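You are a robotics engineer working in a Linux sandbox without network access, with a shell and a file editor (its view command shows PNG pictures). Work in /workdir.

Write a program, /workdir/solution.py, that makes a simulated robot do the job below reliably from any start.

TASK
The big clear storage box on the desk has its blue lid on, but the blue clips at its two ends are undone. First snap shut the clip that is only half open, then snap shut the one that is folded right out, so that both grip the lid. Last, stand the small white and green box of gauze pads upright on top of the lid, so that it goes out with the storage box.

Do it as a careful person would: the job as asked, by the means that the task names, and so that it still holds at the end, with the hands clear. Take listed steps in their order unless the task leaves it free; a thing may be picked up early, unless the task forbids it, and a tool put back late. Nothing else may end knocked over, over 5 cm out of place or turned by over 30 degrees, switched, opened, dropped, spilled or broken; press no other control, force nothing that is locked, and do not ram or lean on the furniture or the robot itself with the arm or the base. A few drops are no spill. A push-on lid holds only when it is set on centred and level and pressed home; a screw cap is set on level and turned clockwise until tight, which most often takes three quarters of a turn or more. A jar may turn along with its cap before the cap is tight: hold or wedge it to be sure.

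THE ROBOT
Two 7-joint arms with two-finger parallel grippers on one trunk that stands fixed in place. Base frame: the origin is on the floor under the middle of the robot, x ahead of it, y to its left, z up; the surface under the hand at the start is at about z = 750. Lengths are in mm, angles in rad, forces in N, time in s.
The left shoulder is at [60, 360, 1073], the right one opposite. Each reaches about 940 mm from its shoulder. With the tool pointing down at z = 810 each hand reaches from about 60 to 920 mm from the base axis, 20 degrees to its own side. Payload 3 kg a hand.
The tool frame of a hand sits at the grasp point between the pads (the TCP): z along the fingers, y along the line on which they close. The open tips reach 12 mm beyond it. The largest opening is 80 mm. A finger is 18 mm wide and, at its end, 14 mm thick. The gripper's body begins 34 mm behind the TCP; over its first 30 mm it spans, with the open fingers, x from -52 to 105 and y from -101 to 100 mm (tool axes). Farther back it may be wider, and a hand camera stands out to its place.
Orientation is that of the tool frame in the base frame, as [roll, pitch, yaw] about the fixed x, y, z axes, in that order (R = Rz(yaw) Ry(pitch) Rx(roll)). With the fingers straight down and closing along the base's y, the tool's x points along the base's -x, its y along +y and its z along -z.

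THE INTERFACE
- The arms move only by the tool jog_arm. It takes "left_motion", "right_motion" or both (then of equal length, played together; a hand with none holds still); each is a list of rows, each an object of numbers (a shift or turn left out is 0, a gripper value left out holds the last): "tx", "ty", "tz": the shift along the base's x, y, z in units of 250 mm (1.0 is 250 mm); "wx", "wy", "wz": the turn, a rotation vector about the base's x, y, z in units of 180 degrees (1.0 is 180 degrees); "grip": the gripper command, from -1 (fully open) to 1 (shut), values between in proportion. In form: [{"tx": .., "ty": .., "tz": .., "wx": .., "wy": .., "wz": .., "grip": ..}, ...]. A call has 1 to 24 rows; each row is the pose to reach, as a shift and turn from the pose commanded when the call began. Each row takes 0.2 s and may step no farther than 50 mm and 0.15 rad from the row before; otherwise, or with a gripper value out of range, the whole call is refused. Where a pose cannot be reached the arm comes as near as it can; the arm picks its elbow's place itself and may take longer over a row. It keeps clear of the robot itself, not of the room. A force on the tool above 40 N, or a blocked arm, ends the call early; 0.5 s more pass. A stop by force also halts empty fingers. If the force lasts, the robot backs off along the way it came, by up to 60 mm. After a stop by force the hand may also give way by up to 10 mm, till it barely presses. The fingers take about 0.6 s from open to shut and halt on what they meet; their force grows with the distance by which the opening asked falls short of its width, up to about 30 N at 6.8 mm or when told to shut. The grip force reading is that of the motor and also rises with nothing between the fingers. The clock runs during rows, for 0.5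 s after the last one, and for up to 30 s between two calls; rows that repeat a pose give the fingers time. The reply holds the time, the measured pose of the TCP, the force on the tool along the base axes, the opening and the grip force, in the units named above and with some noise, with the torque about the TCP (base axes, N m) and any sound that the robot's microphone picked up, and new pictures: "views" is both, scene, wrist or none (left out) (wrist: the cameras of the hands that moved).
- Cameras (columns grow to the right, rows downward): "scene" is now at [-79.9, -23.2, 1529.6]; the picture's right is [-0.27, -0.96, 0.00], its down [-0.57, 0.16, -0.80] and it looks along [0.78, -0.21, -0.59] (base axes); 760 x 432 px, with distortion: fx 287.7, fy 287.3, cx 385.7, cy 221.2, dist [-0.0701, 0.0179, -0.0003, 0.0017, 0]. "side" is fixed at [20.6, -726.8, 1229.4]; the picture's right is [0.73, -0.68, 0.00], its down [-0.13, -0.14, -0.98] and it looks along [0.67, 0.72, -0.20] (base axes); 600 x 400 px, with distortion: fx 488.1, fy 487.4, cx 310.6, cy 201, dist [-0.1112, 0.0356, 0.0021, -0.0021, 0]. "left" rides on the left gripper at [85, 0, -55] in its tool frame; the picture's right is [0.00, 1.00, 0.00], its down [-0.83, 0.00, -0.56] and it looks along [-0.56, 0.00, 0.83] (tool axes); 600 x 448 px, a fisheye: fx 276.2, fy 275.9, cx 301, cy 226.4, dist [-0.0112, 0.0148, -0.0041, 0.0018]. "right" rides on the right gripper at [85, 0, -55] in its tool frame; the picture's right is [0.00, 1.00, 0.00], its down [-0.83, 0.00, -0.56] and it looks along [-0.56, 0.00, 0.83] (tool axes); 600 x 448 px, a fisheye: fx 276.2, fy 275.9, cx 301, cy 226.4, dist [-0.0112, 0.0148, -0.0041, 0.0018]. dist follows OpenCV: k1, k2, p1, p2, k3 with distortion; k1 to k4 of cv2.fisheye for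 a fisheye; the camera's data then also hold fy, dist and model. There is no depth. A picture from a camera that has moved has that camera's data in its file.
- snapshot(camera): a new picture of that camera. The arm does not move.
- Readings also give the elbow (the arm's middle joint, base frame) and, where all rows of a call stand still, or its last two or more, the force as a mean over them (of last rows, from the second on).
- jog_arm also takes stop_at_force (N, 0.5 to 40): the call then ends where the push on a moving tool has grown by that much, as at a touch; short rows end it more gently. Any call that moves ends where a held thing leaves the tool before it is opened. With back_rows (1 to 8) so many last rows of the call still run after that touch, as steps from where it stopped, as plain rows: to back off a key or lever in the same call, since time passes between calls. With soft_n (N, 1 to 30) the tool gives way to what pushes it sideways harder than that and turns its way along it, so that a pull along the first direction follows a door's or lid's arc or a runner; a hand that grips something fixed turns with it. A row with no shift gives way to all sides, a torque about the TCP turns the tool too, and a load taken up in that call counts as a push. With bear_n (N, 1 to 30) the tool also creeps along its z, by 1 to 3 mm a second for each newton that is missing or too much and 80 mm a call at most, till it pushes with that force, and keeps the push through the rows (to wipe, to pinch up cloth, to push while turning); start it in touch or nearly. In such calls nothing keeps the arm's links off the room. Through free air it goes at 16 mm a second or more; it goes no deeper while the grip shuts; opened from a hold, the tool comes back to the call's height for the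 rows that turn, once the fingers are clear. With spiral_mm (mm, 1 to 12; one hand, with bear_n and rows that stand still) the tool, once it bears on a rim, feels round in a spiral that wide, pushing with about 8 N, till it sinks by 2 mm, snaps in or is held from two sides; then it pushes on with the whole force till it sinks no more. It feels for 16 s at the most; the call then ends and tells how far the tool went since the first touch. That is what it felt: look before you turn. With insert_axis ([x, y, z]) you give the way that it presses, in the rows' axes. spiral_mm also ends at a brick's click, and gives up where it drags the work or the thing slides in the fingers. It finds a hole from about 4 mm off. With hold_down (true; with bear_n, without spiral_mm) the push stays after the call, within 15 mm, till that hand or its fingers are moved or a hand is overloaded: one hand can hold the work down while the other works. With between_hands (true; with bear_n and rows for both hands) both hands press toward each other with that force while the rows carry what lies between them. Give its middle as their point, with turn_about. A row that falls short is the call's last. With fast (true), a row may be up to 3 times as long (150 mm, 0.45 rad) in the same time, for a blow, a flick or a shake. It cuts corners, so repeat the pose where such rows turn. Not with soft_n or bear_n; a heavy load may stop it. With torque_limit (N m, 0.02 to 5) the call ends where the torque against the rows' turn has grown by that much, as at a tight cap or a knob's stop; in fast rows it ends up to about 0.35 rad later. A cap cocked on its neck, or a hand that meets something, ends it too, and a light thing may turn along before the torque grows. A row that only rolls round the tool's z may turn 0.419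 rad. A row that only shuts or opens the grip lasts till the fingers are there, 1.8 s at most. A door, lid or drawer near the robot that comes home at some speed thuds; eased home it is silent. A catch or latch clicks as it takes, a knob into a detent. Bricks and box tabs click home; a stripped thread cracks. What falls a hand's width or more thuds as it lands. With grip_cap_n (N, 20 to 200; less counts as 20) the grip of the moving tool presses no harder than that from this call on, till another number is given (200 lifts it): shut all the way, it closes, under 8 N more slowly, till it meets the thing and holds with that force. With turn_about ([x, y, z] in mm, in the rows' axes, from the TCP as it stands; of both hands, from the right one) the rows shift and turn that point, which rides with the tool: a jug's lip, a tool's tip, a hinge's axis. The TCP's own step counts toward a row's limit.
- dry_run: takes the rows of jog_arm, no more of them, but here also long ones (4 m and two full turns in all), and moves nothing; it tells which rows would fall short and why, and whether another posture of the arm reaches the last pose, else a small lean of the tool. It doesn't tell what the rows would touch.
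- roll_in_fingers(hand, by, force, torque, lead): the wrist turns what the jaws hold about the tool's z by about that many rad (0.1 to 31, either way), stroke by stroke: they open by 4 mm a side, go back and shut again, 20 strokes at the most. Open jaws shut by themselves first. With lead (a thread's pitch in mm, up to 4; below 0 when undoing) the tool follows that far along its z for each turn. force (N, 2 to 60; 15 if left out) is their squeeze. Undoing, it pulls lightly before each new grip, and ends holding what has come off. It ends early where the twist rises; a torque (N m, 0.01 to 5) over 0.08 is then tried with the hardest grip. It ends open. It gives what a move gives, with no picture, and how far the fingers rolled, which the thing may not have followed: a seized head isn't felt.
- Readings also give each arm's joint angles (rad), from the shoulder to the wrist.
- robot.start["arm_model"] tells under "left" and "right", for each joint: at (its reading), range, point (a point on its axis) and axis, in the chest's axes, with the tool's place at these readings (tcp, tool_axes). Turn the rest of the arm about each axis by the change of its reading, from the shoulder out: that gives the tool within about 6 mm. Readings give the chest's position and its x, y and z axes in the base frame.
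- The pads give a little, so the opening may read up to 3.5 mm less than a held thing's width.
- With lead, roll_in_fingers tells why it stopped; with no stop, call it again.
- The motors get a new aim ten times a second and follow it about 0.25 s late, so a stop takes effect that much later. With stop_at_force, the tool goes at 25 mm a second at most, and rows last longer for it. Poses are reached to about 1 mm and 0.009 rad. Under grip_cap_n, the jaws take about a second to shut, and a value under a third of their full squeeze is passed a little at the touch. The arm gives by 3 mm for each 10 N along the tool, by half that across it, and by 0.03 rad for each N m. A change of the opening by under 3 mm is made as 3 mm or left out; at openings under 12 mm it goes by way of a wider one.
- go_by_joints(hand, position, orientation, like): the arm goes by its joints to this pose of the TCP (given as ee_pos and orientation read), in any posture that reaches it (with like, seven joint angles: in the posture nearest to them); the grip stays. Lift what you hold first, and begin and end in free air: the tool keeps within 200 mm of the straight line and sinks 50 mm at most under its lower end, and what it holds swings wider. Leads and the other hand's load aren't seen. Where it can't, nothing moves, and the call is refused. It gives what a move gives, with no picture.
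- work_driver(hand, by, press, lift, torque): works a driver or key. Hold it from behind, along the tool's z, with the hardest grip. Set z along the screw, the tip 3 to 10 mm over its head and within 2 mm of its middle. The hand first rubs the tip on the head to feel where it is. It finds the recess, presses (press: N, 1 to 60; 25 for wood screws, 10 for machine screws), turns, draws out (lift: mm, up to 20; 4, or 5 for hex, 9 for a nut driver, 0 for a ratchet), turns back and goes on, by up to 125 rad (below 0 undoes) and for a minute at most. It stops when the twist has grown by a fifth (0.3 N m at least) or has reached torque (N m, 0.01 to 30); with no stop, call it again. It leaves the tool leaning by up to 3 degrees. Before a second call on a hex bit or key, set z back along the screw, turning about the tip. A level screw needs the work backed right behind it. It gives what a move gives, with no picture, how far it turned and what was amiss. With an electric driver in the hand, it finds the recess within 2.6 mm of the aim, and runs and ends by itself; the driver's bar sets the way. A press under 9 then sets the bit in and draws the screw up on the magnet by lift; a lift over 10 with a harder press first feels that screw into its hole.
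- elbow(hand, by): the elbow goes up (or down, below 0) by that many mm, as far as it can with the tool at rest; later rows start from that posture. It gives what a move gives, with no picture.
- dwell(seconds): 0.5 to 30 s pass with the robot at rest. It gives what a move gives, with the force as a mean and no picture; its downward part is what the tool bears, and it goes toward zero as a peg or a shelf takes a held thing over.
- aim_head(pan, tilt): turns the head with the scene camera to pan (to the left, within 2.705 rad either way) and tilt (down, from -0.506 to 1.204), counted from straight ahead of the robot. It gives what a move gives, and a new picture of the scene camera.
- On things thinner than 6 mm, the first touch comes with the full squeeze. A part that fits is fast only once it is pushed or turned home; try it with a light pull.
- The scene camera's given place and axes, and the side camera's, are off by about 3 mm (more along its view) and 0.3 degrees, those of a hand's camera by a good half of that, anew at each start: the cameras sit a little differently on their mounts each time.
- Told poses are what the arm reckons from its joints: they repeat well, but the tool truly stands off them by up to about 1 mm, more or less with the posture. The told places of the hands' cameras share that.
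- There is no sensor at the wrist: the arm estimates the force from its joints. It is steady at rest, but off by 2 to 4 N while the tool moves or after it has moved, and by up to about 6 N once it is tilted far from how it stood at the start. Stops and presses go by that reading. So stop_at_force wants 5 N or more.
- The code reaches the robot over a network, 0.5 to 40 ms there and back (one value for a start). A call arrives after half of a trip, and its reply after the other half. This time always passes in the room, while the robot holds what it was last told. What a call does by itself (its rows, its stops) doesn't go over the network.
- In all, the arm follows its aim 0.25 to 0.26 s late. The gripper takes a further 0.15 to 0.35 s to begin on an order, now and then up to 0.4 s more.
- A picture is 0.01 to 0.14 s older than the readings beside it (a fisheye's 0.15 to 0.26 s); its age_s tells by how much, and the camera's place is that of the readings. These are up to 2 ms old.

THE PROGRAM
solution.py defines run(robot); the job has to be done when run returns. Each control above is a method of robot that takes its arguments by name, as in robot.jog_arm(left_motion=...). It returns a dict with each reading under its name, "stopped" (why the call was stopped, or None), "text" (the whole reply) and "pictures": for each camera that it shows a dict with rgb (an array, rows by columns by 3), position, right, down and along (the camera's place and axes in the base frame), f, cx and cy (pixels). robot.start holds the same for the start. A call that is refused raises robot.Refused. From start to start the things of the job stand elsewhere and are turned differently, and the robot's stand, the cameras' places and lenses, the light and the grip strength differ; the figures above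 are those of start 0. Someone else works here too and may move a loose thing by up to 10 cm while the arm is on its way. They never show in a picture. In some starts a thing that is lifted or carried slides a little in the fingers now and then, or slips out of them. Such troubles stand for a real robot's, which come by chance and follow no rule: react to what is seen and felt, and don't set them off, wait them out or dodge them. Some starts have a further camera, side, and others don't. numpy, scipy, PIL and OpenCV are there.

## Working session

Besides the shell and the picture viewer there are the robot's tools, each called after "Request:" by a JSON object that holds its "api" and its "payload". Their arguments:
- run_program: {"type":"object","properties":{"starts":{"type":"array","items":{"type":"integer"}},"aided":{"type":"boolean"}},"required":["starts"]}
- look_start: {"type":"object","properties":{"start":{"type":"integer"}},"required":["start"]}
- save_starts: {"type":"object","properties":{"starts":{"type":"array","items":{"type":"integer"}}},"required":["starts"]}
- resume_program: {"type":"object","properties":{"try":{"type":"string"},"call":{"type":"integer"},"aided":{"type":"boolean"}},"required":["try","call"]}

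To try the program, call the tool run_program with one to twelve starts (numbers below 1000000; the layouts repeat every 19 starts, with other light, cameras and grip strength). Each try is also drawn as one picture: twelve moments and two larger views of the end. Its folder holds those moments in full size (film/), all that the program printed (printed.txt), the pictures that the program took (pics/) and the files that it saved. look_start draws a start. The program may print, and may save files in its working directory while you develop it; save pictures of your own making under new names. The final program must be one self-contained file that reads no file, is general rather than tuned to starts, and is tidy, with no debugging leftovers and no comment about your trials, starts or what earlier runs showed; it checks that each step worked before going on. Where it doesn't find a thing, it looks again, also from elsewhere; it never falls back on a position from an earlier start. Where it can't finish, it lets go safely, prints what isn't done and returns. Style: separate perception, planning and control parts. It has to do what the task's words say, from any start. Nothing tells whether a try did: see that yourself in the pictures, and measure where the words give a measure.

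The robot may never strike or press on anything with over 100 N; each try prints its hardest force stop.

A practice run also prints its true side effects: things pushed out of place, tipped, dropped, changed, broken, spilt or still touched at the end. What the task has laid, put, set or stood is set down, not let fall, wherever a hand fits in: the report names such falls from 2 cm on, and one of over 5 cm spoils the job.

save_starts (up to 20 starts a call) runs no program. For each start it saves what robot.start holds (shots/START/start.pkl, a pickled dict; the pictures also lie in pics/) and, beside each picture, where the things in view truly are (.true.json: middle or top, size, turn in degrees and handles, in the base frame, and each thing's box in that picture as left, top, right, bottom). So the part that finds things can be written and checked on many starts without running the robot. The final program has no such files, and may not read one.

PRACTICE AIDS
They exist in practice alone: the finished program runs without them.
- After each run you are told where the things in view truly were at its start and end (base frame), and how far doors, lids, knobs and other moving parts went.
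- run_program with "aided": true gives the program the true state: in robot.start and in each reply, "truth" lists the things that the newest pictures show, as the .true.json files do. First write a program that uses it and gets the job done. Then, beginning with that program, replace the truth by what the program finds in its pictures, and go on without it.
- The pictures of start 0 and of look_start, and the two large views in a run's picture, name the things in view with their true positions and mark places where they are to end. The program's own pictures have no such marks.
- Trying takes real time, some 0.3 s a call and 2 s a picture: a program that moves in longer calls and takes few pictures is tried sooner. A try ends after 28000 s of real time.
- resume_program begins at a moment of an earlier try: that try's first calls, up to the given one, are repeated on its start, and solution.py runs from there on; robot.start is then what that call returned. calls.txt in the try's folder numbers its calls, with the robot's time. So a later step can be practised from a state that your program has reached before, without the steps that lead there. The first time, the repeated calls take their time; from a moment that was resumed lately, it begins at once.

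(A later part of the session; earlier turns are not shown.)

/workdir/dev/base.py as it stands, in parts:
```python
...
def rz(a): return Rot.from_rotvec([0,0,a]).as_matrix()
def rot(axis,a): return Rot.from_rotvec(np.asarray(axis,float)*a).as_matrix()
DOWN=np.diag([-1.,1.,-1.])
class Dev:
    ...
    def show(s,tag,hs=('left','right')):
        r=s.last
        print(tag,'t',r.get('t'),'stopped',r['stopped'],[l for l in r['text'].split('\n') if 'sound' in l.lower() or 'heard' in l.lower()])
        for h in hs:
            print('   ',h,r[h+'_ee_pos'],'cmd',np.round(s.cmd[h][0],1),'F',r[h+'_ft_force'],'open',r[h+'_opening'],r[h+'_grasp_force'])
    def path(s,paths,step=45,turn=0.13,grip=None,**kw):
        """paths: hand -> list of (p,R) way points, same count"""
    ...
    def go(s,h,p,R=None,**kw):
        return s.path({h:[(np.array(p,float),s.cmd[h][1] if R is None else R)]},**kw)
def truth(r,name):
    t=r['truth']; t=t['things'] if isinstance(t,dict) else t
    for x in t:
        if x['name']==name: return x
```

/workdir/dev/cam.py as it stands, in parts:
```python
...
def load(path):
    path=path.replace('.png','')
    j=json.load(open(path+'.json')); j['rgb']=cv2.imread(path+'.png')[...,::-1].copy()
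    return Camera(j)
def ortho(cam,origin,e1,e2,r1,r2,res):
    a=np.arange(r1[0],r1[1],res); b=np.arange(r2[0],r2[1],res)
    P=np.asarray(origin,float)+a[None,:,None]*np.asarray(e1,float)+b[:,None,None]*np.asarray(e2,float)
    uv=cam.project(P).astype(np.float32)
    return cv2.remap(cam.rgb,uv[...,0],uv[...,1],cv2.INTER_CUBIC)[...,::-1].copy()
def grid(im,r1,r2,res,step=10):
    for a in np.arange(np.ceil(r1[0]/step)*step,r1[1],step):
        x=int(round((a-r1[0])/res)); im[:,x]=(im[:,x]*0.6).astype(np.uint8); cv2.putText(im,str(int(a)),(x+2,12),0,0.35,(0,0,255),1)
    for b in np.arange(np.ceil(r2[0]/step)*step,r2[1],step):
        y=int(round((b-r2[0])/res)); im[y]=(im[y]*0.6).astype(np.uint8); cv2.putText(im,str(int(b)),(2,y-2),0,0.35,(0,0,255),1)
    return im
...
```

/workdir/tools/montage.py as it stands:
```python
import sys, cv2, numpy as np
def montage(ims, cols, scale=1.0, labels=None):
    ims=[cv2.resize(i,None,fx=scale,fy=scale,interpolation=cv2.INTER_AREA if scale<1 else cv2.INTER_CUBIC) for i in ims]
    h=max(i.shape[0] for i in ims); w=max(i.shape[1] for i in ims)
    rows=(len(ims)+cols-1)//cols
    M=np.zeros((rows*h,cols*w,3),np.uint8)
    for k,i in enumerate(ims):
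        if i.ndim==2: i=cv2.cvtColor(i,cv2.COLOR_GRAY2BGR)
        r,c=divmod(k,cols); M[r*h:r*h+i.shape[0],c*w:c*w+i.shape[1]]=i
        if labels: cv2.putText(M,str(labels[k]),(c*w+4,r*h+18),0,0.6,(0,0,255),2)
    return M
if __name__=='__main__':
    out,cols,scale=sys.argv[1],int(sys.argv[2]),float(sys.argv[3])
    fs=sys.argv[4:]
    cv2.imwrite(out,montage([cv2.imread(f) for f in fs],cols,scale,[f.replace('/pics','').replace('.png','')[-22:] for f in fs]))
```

```bash
cd /workdir; sed -n 1,52p runs/003_start0/printed.txt | cut -c1-130 | paste - - - | sed 's/  */ /g; s/stopped None//' | cut -c1-220; ls runs/003_start0/pics | tail -5; cd runs/003_start0/pics; python3 /workdir/tools/montage.py /workdir/view/m1.png 3 0.8 003_left.png 014_left.png 017_left.png 019_right.png 037_right.png 038_scene.png
```

```text
above t 2.3  []	 left [639.4, 220.5, 1080.4] cmd [ 640. 220. 1080.] F [0.1, 0.9, -0.6] open 0.0 19.5	 right [639.7, -420.3, 1079.8] cmd [ 640. -420. 1080.] F [0.7, 0.7, -0.2] open 0.0 21.2
pre t 4.5  []	 left [629.5, 206.1, 972.0] cmd [630. 206.2 972.2] F [0.2, -0.3, -0.2] open 0.0 20.0	th 47 t 5.2 stopped None []
 left [629.1, 202.0, 961.9] cmd [630. 201. 961.6] F [0.4, 1.7, 2.3] open 0.0 19.9	 clip 40.8 [630.0, -100.0, 940.0]	th 37 t 5.9  []
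 left [629.2, 193.3, 962.3] cmd [630. 192.8 962. ] F [0.3, 1.4, 1.5] open 0.0 20.1	 clip 30.1 [630.0, -100.0, 940.0]	th 27 t 7.4  []
 left [629.8, 185.0, 960.9] cmd [630. 184.7 960.9] F [0.3, 0.7, -0.3] open 0.0 20.2	 clip 19.7 [630.0, -100.0, 940.0]	th 20 t 8.1  []
 left [630.1, 179.3, 959.1] cmd [630. 179.2 959.3] F [0.6, 1.0, 0.8] open 0.0 20.3	 clip 12.0 [630.0, -100.0, 940.0]	th 15 t 8.9  []
 left [630.5, 175.2, 957.5] cmd [630. 175.4 957.7] F [1.3, 0.4, -0.5] open 0.0 20.2	 clip 6.2 [630.0, -100.0, 940.0]	th 10 t 9.6  []
 left [630.7, 173.5, 956.8] cmd [630. 171.7 955.9] F [1.0, 3.2, 2.8] open 0.0 20.1	 clip 5.5 [630.0, -100.0, 940.0]	th 6 t 10.3  []
 left [631.3, 171.0, 956.0] cmd [630. 168.9 954.1] F [0.4, 6.8, 4.9] open 0.0 20.1	 clip 4.8 [630.0, -100.0, 940.0]	th 3 t 11.0  []
 left [631.2, 169.8, 955.9] cmd [630. 166.9 952.7] F [0.3, 7.9, 6.1] open 0.0 20.4	 clip 4.6 [630.0, -101.0, 940.0]	th 0 t 11.8  []
 left [631.2, 167.9, 955.9] cmd [630. 165. 951.2] F [1.2, 8.8, 8.5] open 0.0 20.2	 clip 4.3 [630.0, -103.0, 940.0]	th -3 t 12.5  []
 left [631.2, 167.8, 955.8] cmd [630. 165. 949.6] F [1.2, 8.4, 10.3] open 0.0 20.1	 clip 4.2 [630.0, -103.0, 940.0]	th -6 t 13.2  []
 left [631.2, 167.6, 955.7] cmd [630. 165. 948.1] F [0.0, 8.8, 13.8] open 0.0 19.9	 clip 4.0 [630.0, -103.0, 940.0]	th -9 t 13.9  ['heard: click']
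 left [631.1, 164.6, 954.4] cmd [630. 165. 946.5] F [-0.5, 4.2, 15.4] open 0.0 20.4	 clip -0.0 [630.0, -103.0, 940.0]	th -12 t 14.6  []
 left [631.1, 164.6, 954.4] cmd [630. 165. 944.9] F [-2.3, 5.1, 18.7] open 0.0 20.1	 clip -0.0 [630.0, -103.0, 940.0]	 clip -0.0
pre t 17.6  []	 right [630.0, -439.6, 953.6] cmd [ 630. -439. 953.2] F [0.6, 0.8, -0.3] open 0.0 20.4	th 85 t 18.3 stopped None []
 right [630.1, -430.6, 950.4] cmd [ 630. -428.4 948. ] F [-2.0, -4.6, 3.6] open 0.0 21.0	 clip 79.2 [630.0, -102.0, 940.0]	th 75 t 19.0  []
 right [630.2, -423.6, 955.6] cmd [ 630. -422.2 953.3] F [2.0, -2.9, 3.5] open 0.0 21.5		
041_right.png
042_right.json
042_right.png
043_scene.json
043_scene.png[ WARN:0@0.042] global loadsave.cpp:275 findDecoder imread_('019_right.png'): can't open/read file: check file path/integrity
[ WARN:0@0.050] global loadsave.cpp:275 findDecoder imread_('038_scene.png'): can't open/read file: check file path/integrity
Traceback (most recent call last):
  File "/workdir/tools/montage.py", line 15, in <module>
    cv2.imwrite(out,montage([cv2.imread(f) for f in fs],cols,scale,[f.replace('/pics','').replace('.png','')[-22:] for f in fs]))
                    ~~~~~~~^^^^^^^^^^^^^^^^^^^^^^^^^^^^^^^^^^^^^^^^^^^^^^^^^^^^^^^^^^^^^^^^^^^^^^^^^^^^^^^^^^^^^^^^^^^^^^^^^^^^^
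  File "/workdir/tools/montage.py", line 3, in montage
    ims=[cv2.resize(i,None,fx=scale,fy=scale,interpolation=cv2.INTER_AREA if scale<1 else cv2.INTER_CUBIC) for i in ims]
         ~~~~~~~~~~^^^^^^^^^^^^^^^^^^^^^^^^^^^^^^^^^^^^^^^^^^^^^^^^^^^^^^^^^^^^^^^^^^^^^^^^^^^^^^^^^^^^^^^
cv2.error: OpenCV(4.12.0) /io/opencv/modules/imgproc/src/resize.cpp:4208: error: (-215:Assertion failed) !ssize.empty() in function 'resize'
```

View /workdir/view/m1.png

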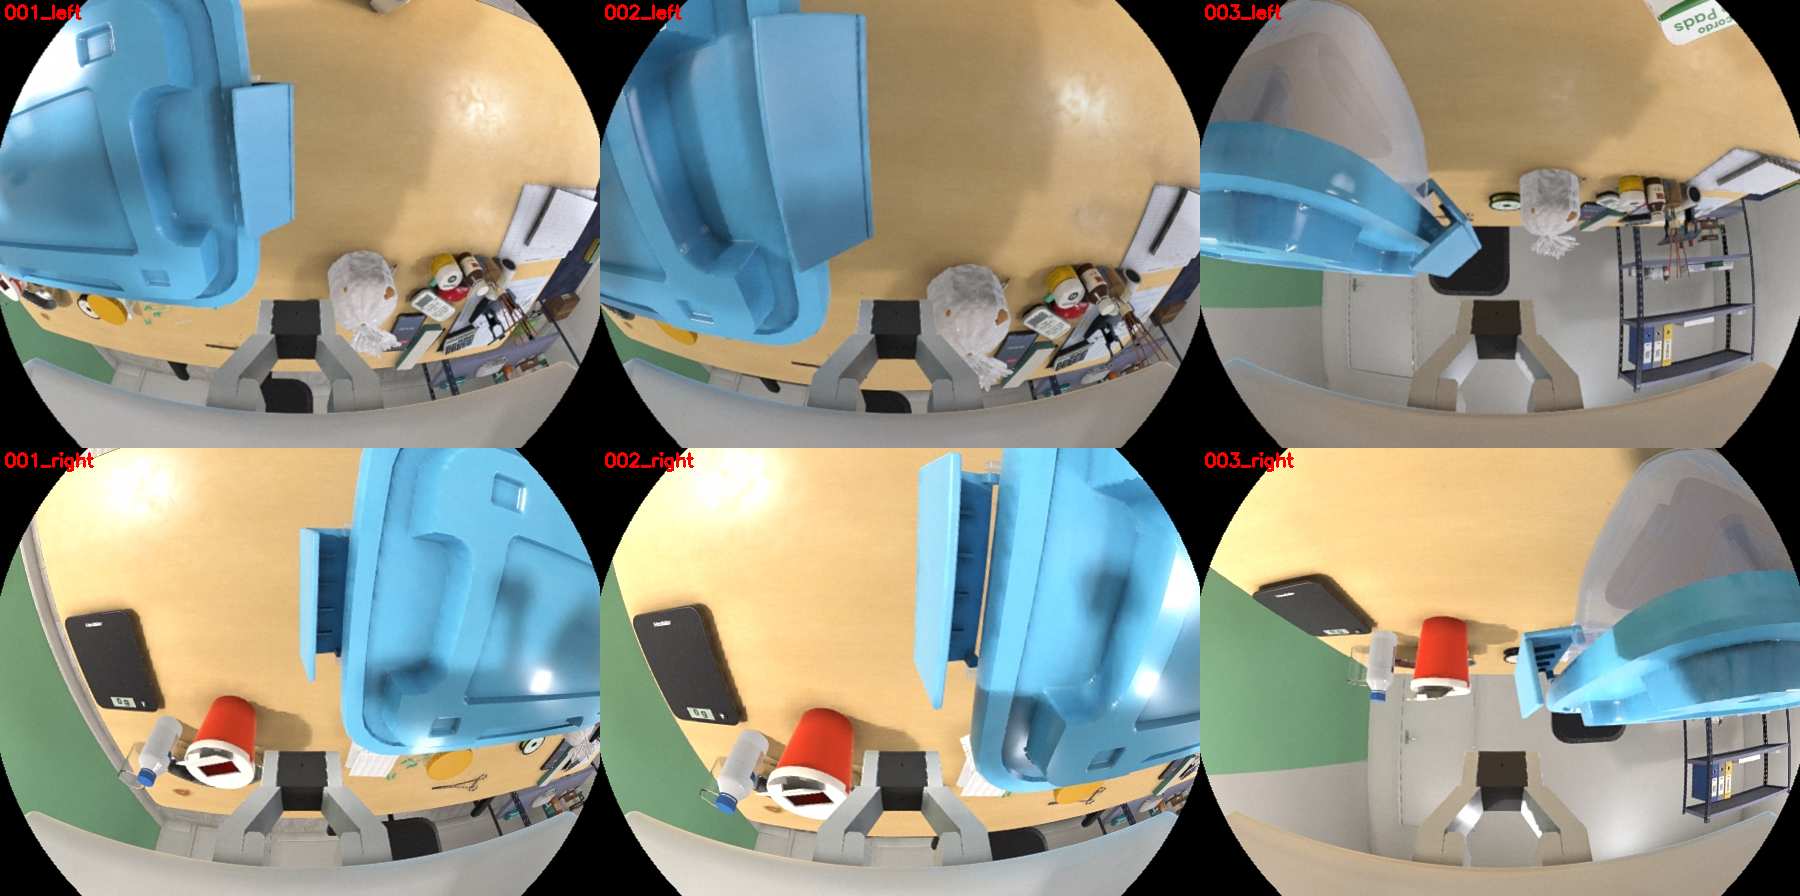

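```bash
cd /workdir; python3 - <<'EOF'
import sys; sys.path[:0]=['dev','tools']
from cam import *; from montage import montage
P='runs/002_start0/pics/'
c=load('shots/0/pics/000_right'); c2=load(P+'001_right')
r1=(-320,320); r2=(-200,200)
a=grid(ortho(c,[630,-100,935],[0,-1,0],[-1,0,0],r1,r2,0.66),r1,r2,0.66,40)
b=grid(ortho(c,[630,-100,955],[0,-1,0],[-1,0,0],r1,r2,0.66),r1,r2,0.66,40)
cv2.imwrite('view/z.png',montage([a,b],2))
EOF
```

```text
(no output)
```

View /workdir/view/z.png

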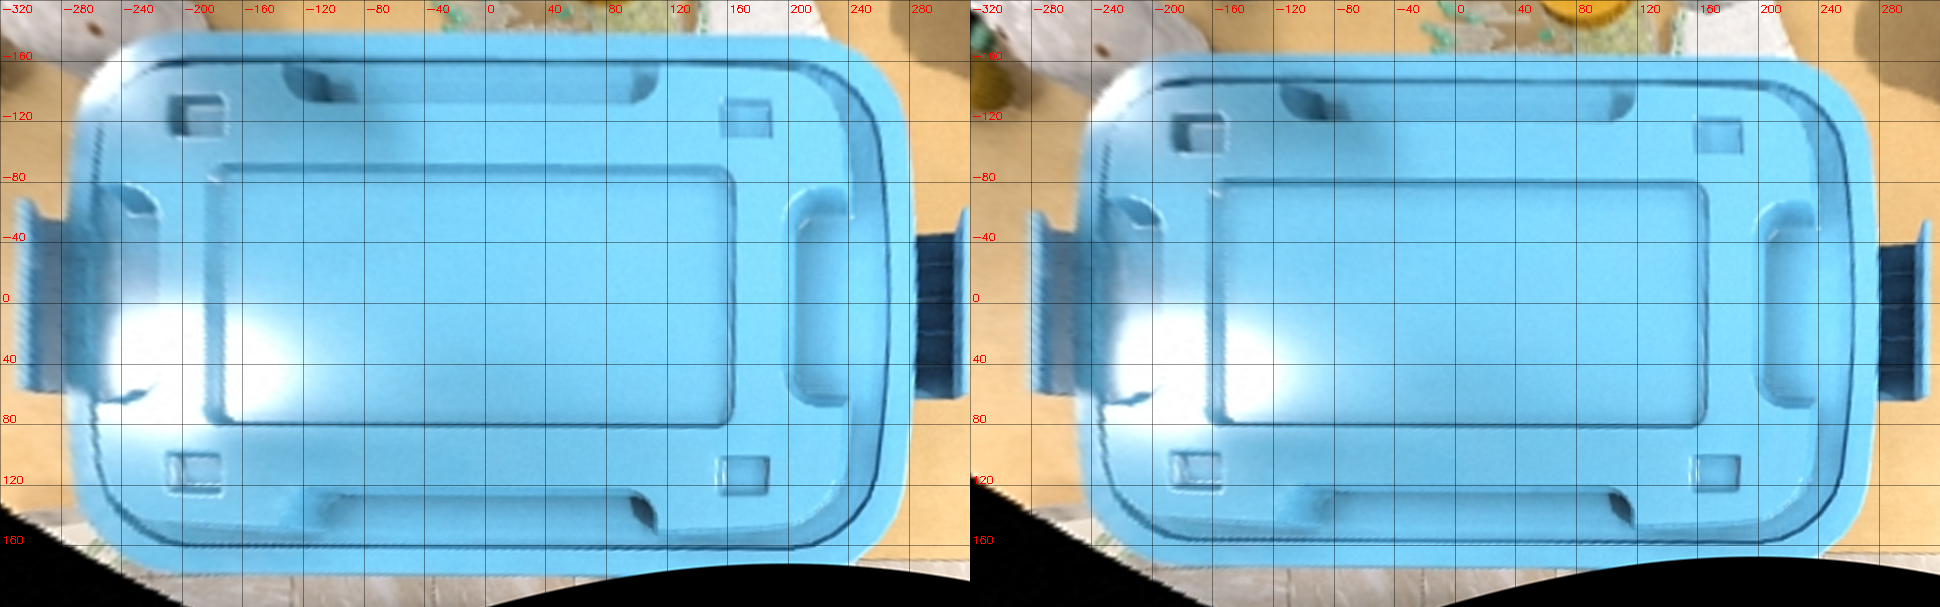

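```bash
cd /workdir; cat > dev/e3.py <<'EOF'
def run(robot):
    d=Dev(robot)
    g=truth(robot.start,'box of gauze pads'); lid=truth(robot.start,'storage box lid')
    c=np.array(g['centre']); yaw=np.radians(g['yaw'])
    yaw=(yaw+np.pi/2)%np.pi-np.pi/2
    R=rz(yaw)@DOWN; ex=rz(yaw)[:,0]; ey=rz(yaw)[:,1]; up=np.array([0,0,1.])
    d.go('left',c+up*220,R,views='wrist'); d.show('above',['left']); print(truth(d.last,'box of gauze pads'))
    d.go('left',c+up*110+ey*80+ex*40,R,views='wrist')
    d.go('left',c+up*110-ey*80+ex*40,R,views='wrist')
    d.go('left',c+up*110-ex*30,R,views='wrist')
    d.go('left',c+up*110,R,views='wrist'); g=truth(d.last,'box of gauze pads'); print(g)
    d.go('left',c+up*32,R,grip=-0.5,views='wrist',stop_at_force=8); d.show('down',['left'])
    d.path({'left':[d.cmd['left']]},grip=1,grip_cap_n=20,views='wrist'); d.show('grip',['left']); print(d.last['text'])
    d.go('left',c+up*(32+250),R,views='wrist'); d.show('lift',['left']); print(truth(d.last,'box of gauze pads'))
    top=np.array(lid['centre'])*[1,1,0]
    d.path({'right':[(np.array([500,-450,1200.]),DOWN)]})
    d.go('left',top+up*(834+250),rz(-0.6)@DOWN,views='both'); d.show('over',['left'])
    robot.snapshot(camera='side')
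    d.go('left',top+up*(834+215)); d.show('near',['left'])
    d.go('left',top+up*(834+185),stop_at_force=5,views='wrist'); d.show('touch',['left']); print(d.last['text']); print(truth(d.last,'box of gauze pads'))
    d.path({'left':[d.cmd['left']]},grip=-1,views='wrist'); d.show('open',['left'])
    d.go('left',d.cmd['left'][0]+up*120,views='both'); print(truth(d.last,'box of gauze pads'))
EOF
cat dev/base.py dev/e3.py > solution.py
```

```text
(no output)
```

Request:
{"api": "run_program", "payload": {"starts": [1], "aided": true}}

```text
start 1: the program ran to its end; ended at 24 s after 15 calls; force stops 0; side effects: none; picture: runs/004_start1/film.png
truly, at the start (base frame, mm): rear box clip middle [630.0, 197.0, 927.0], turned to 42.0 degrees (shut 0.0, open 80.0); front box clip middle [630.0, -408.0, 913.0], turned to 80.0 degrees (shut 0.0, open 80.0); box of gauze pads middle [592.0, 453.0, 802.0], turned 6.0 degrees; storage box lid middle [630.0, -100.0, 940.0], turned -180.0 degrees
truly, at the end (base frame, mm): rear box clip middle [630.0, 197.0, 927.0], turned to 42.0 degrees (shut 0.0, open 80.0); front box clip middle [630.0, -408.0, 913.0], turned to 80.0 degrees (shut 0.0, open 80.0); box of gauze pads middle [630.0, -101.0, 1008.0], turned -35.0 degrees; storage box lid middle [630.0, -100.0, 940.0], turned -180.0 degrees; storage box middle [630.0, -100.0, 837.0], turned -180.0 degrees; folded hand towel middle [630.0, -200.0, 782.0], turned -180.0 degrees; folded hand towel middle [630.0, 0.0, 782.0], turned -180.0 degrees; jar lid middle [924.0, -153.0, 871.0], turned 90.0 degrees
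truly, parts that move: rear box clip turns from 0 (shut) to 80 (open) degrees: 42 at the start, 42 to 42 on the way, 42 at the end; front box clip turns from 0 (shut) to 80 (open) degrees: 80 at the start, 80 to 80 on the way, 80 at the end; sticky roll turns from 0 (shut) to 360 (open) degrees: -0 at the start, -0 to -0 on the way, -0 at the end
.1
right_grasp_force: 0.0
right_joint angles: [0.082, -0.024, 0.077, 1.625, 0.002, 1.543, 0.159]
right_elbow: [133.7, -348.1, 1391.0]
left joints allow a turn about the tool's z of: [4.189, -2.793]
chest position: [-0.1, -0.1, 1073.2]
chest axes: [[1.0, 0.0, 0.0], [0.0, 1.0, 0.0], [0.0, 0.0, 1.0]]
head pan, tilt: [0.07, 0.567]
lift t 14.4 stopped None []
    left [591.3, 452.9, 1083.6] cmd [ 592.  453. 1084.] F [1.0, 0.2, -1.1] open 25.5 18.7
{'name': 'box of gauze pads', 'centre': [592.0, 453.0, 1052.0], 'size': [72.0, 26.0, 105.0], 'yaw': 6.0, 'tilt': 0, 'foot_top_z': [1000.0, 1105.0]}
over t 19.1 stopped None []
    left [629.5, -100.5, 1084.5] cmd [ 630. -100. 1084.] F [0.9, -1.1, -1.6] open 25.5 17.9
near t 20.0 stopped None []
    left [629.5, -100.0, 1049.1] cmd [ 630. -100. 1049.] F [1.0, -0.9, 0.3] open 25.5 18.8
touch t 21.5 stopped stopped in row 1 (left hand): the force on the tool changed by as much as was asked; the commanded pose now lies on the row's line, as far along as the tool got []
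    left [629.6, -100.3, 1038.9] cmd [ 629.6 -100.3 1038.9] F [0.5, -0.4, -0.5] open 25.5 18.4
t: 21.5
left_ee_pos: [629.6, -100.3, 1038.9]
left_orientation: [3.138, 0.0, 2.538]
left_ft_force: [0.5, -0.4, -0.5]
left_wrist_torque: [-0.04, -0.03, 0.0]
left_opening: 25.5
left_grasp_force: 18.4
left_joint angles: [0.501, 0.646, 0.262, 1.234, -0.168, 1.283, 0.157]
left_elbow: [272.0, 219.1, 1277.2]
right_ee_pos: [500.0, -450.2, 1200.1]
right_orientation: [-3.141, 0.0, 3.141]
right_ft_force: [-0.5, 0.3, -0.9]
right_wrist_torque: [-0.05, -0.19, -0.07]
right_opening: 80.1
right_grasp_force: 0.0
right_joint angles: [-0.059, -0.354, -0.12, 2.11, -0.042, 1.384, -0.164]
right_elbow: [27.0, -367.9, 1397.9]
left joints allow a turn about the tool's z of: [4.014, -2.094]
chest position: [-0.1, -0.1, 1073.2]
chest axes: [[1.0, 0.0, 0.0], [0.0, 1.0, 0.0], [0.0, 0.0, 1.0]]
head pan, tilt: [0.07, 0.567]
stopped in row 1 (left hand): the force on the tool changed by as much as was asked; the commanded pose now lies on the row's line, as far along as the tool got
{'name': 'box of gauze pads', 'centre': [630.0, -101.0, 1008.0], 'size': [72.0, 26.0, 105.0], 'yaw': -35.0, 'tilt': 0, 'foot_top_z': [955.0, 1060.0]}
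open t 23.0 stopped None []
    left [629.5, -100.4, 1039.0] cmd [ 629.6 -100.3 1038.9] F [0.4, -0.5, -0.5] open 79.4 0.0
{'name': 'box of gauze pads', 'centre': [630.0, -101.0, 1008.0], 'size': [72.0, 26.0, 105.0], 'yaw': -35.0, 'tilt': 0, 'foot_top_z': [955.0, 1060.0]}
```

```bash
cd /workdir; grep -A1 -E '^(above|down|grip)' runs/004_start1/printed.txt | cut -c1-200; cd runs/004_start1/pics; ls *.png | tr '\n' ' '; python3 /workdir/tools/montage.py /workdir/view/m1.png 3 1 00[1-4]_left.png 006_left.png 008_left.png $(ls *_side.png | tail -1) $(ls *_left.png | tail -1)  $(ls *_scene.png | tail -1)
```

```text
above t 2.0 stopped None []
    left [591.4, 453.2, 1022.1] cmd [ 592.  453. 1022.] F [-0.1, -1.3, -0.5] open 80.1 0.1
--
down t 10.3 stopped None []
    left [591.7, 453.1, 833.6] cmd [592. 453. 834.] F [1.1, -0.8, 0.2] open 59.8 0.0
grip t 12.7 stopped None []
    left [591.7, 453.1, 833.8] cmd [592. 453. 834.] F [1.0, -0.8, 0.2] open 25.5 18.3
000_left.png 000_right.png 000_scene.png 000_side.png 001_left.png 002_left.png 003_left.png 004_left.png 006_left.png 007_left.png 008_left.png 010_left.png 012_left.png 012_scene.png 013_side.png 015_left.png 016_left.png 017_left.png 017_scene.png 
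```

View /workdir/view/m1.png

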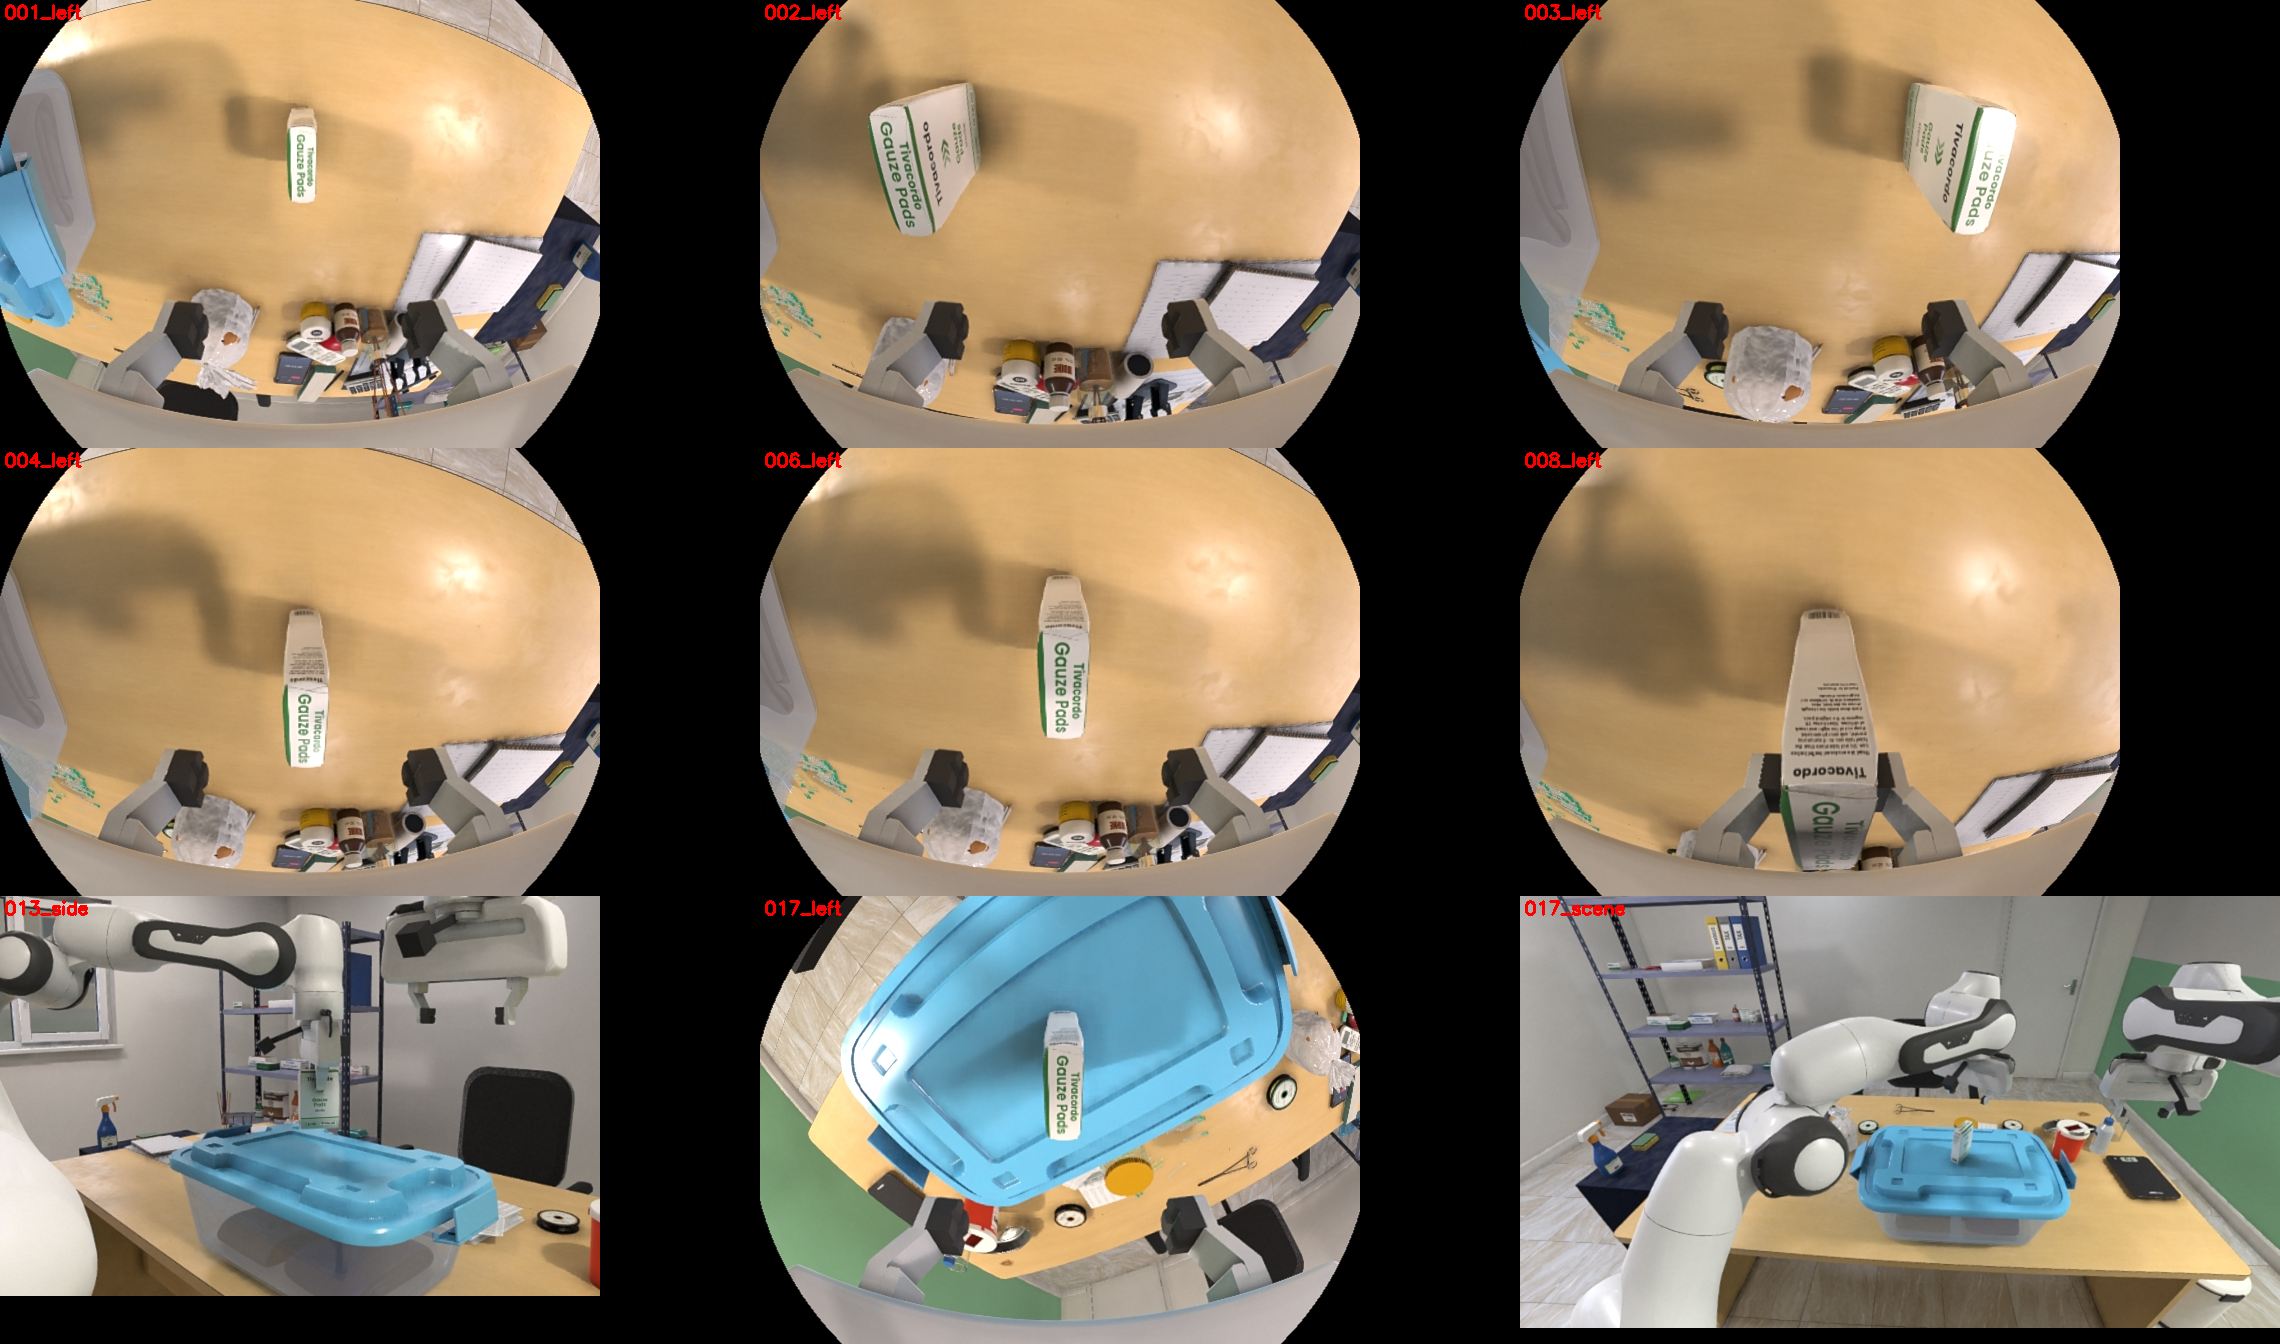

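```bash
cd /workdir; cat > dev/e4.py <<'EOF'
UP=np.array([0,0,1.])
def boxpts(lo,hi,step=12):
    g=[np.linspace(a,b,int(np.ceil((b-a)/step))+1) for a,b in zip(lo,hi)]
    return np.stack(np.meshgrid(*g),-1).reshape(-1,3)
def handpts(op):
    return np.vstack([boxpts([-52,-102,-105],[40,102,-34]),boxpts([40,-30,-110],[108,30,-34]),boxpts([-55,-55,-300],[55,55,-105],25),
        boxpts([-9,op/2,-34],[9,op/2+16,12]),boxpts([-9,-op/2-16,-34],[9,-op/2,12])])
def sdf(P,lc,ly):
    q=(P-lc)@rz(ly); a=np.abs(q[:,:2])
    def rr(h,r):
        e=a-(np.array(h)-r); return np.linalg.norm(np.maximum(e,0),axis=1)+np.minimum(e.max(1),0)-r
    d=np.minimum(rr([180,283],65),rr([62,293],1)); h=P[:,2]-957
    return np.hypot(np.maximum(d,0),np.maximum(h,0))+np.minimum(np.maximum(d,h),0)
def plan(g,lid):
    c=np.array(g['centre']); yaw=np.radians(g['yaw']); lc=np.array(lid['centre']); ly=np.radians(lid['yaw']); out=[]
    for k in range(4):
        y=(yaw+k*np.pi/2+np.pi)%(2*np.pi)-np.pi; wide=k%2; H=handpts(80 if wide else 56)
        for lean in (-15,0,15,30,45,60):
            R=rz(y)@rot([0,1,0],np.radians(lean))@DOWN
            for off in ((0,) if wide else (0,-15,15)):
                p=c+UP*32+rz(y)[:,0]*off; P=p+H@R.T
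                cl=min(sdf(P+s,lc,ly).min() for s in (0*UP,UP*60,-R[:,2]*60))
                if P[:,2].min()<765: continue
                out.append((abs(lean)*0.5+abs(off)*0.5+wide*40+abs(y)*8+max(0,25-cl)*3+(1000 if cl<8 else 0),p,R,wide,lean,y,cl))
    return sorted(out,key=lambda t:t[0])[0]
def run(robot):
    d=Dev(robot); log=[]
    T={}
    def upd(tag):
        for n in ('storage box lid','box of gauze pads','rear box clip','front box clip'):
            x=truth(d.last,n)
            if x:
                if n in T and n in('storage box lid','box of gauze pads') and np.linalg.norm(np.subtract(x['centre'],T[n]['centre']))>6 and tag not in('lift','over','end'): print('MOVED',tag,n,T[n]['centre'],T[n]['yaw'],x['centre'],x['yaw'])
                T[n]=x
    upd('start')
    for h,n in (('left','rear box clip'),('right','front box clip')):
        def frame():
            c=T[n]; piv=np.array(c['pivot']); ax=np.array(c['axis']); ax/=np.linalg.norm(ax); out=np.cross(ax,[0,0,1.]); f=ax*np.sign(ax[0])
            return piv,out,rz(np.arctan2(f[1],f[0]))@DOWN
        piv,out,R=frame()
        d.go(h,piv+UP*170-out*20+R[:,0]*-40,R,grip=1,views='wrist'); upd('hover'+h)
        piv,out,R=frame()
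        def tcp(th,a=-30,b=38.5):
            t=np.radians(th); u=a*np.cos(t)+b*np.sin(t); z=-a*np.sin(t)+b*np.cos(t)
            return piv+out*(u+14)+np.array([0,0,z+12.])
        d.path({h:[(tcp(88,-27,45)+UP*60,R),(tcp(88,-27,45),R)]},views='wrist'); upd('pre'+h)
        d.path({h:[(tcp(t,-27),R) for t in np.arange(88,24,-8)]})
        p0=tcp(7,-47); 
        d.path({h:[(tcp(24,-27)+UP*14,R),(p0*[1,1,0]+UP*(piv[2]+12+60),R),(p0*[1,1,0]+UP*(piv[2]+12+50),R),(p0*[1,1,0]+UP*(piv[2]+12+44),R)]},views='wrist'); upd('x')
        s=''; p0=d.cmd[h][0]; F0=np.array(d.last[h+'_ft_force'])
        print(h,'before',T[n]['now'],F0)
        for k in range(1,14):
            d.go(h,p0-UP*2*k-out*min(1.5*k,8))
            F=np.array(d.last[h+'_ft_force']); p=np.array(d.last[h+'_ee_pos'])
            s+=' [%.1f %.1f|%.0f %.0f]'%((p-piv)@out,p[2]-915,F@out,F[2])
            if 'click' in d.last['text']: s+=' CLICK'; break
            if d.last['stopped']: s+=' STOP'; break
        print(s)
        d.go(h,piv+UP*170-out*20+R[:,0]*-40,views='wrist'); upd('after'); print('   ->',T[n]['now'],T['storage box lid']['centre'])
    d.path({'right':[(np.array([480,-480,1150.]),DOWN)]},views='scene'); upd('park')
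    for it in range(4):
        g=T['box of gauze pads']; _,p,R,wide,lean,y,cl=plan(g,T['storage box lid'])
        print('plan',wide,lean,round(np.degrees(y)),round(cl))
        d.go('left',p*[1,1,0]-R[:,2]*[1,1,0]*90+UP*1040,R,grip=-1 if wide else -0.4,views='wrist'); upd('ghover')
        if np.linalg.norm(np.subtract(g['centre'],T['box of gauze pads']['centre']))>4: continue
        d.go('left',p-R[:,2]*90,views='wrist'); upd('gpre')
        if np.linalg.norm(np.subtract(g['centre'],T['box of gauze pads']['centre']))>4: d.go('left',d.cmd['left'][0]*[1,1,0]+UP*1040); continue
        break
    d.go('left',p,stop_at_force=8,views='wrist'); upd('gdown')
    d.path({'left':[d.cmd['left']]},grip=1,grip_cap_n=20); print('grip',d.last['left_opening'],d.last['left_grasp_force'])
    def rep(tag):
        upd(tag); g=T['box of gauze pads']; print(tag,d.last['t'],d.last['stopped'],[l for l in d.last['text'].split('\n') if 'heard' in l],d.last['left_opening'],np.round((np.array(g['centre'])-d.last['left_ee_pos'])),g['tilt'])
    d.go('left',p+UP*235,views='wrist'); rep('lift')
    lc=np.array(T['storage box lid']['centre'])*[1,1,0]+[0,60,0]
    if not d.last['stopped']:
        d.go('left',lc+UP*(p[2]+235),views='wrist'); rep('over')
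    if not d.last['stopped']:
        d.go('left',lc+UP*(p[2]+190),stop_at_force=5,views='wrist'); rep('over')
    d.path({'left':[d.cmd['left']]*3},grip=-1)
    d.go('left',d.cmd['left'][0]-R[:,2]*100,views='both'); upd('end'); print(T['box of gauze pads'])
EOF
cat dev/base.py dev/e4.py > solution.py
```

```text
(no output)
```

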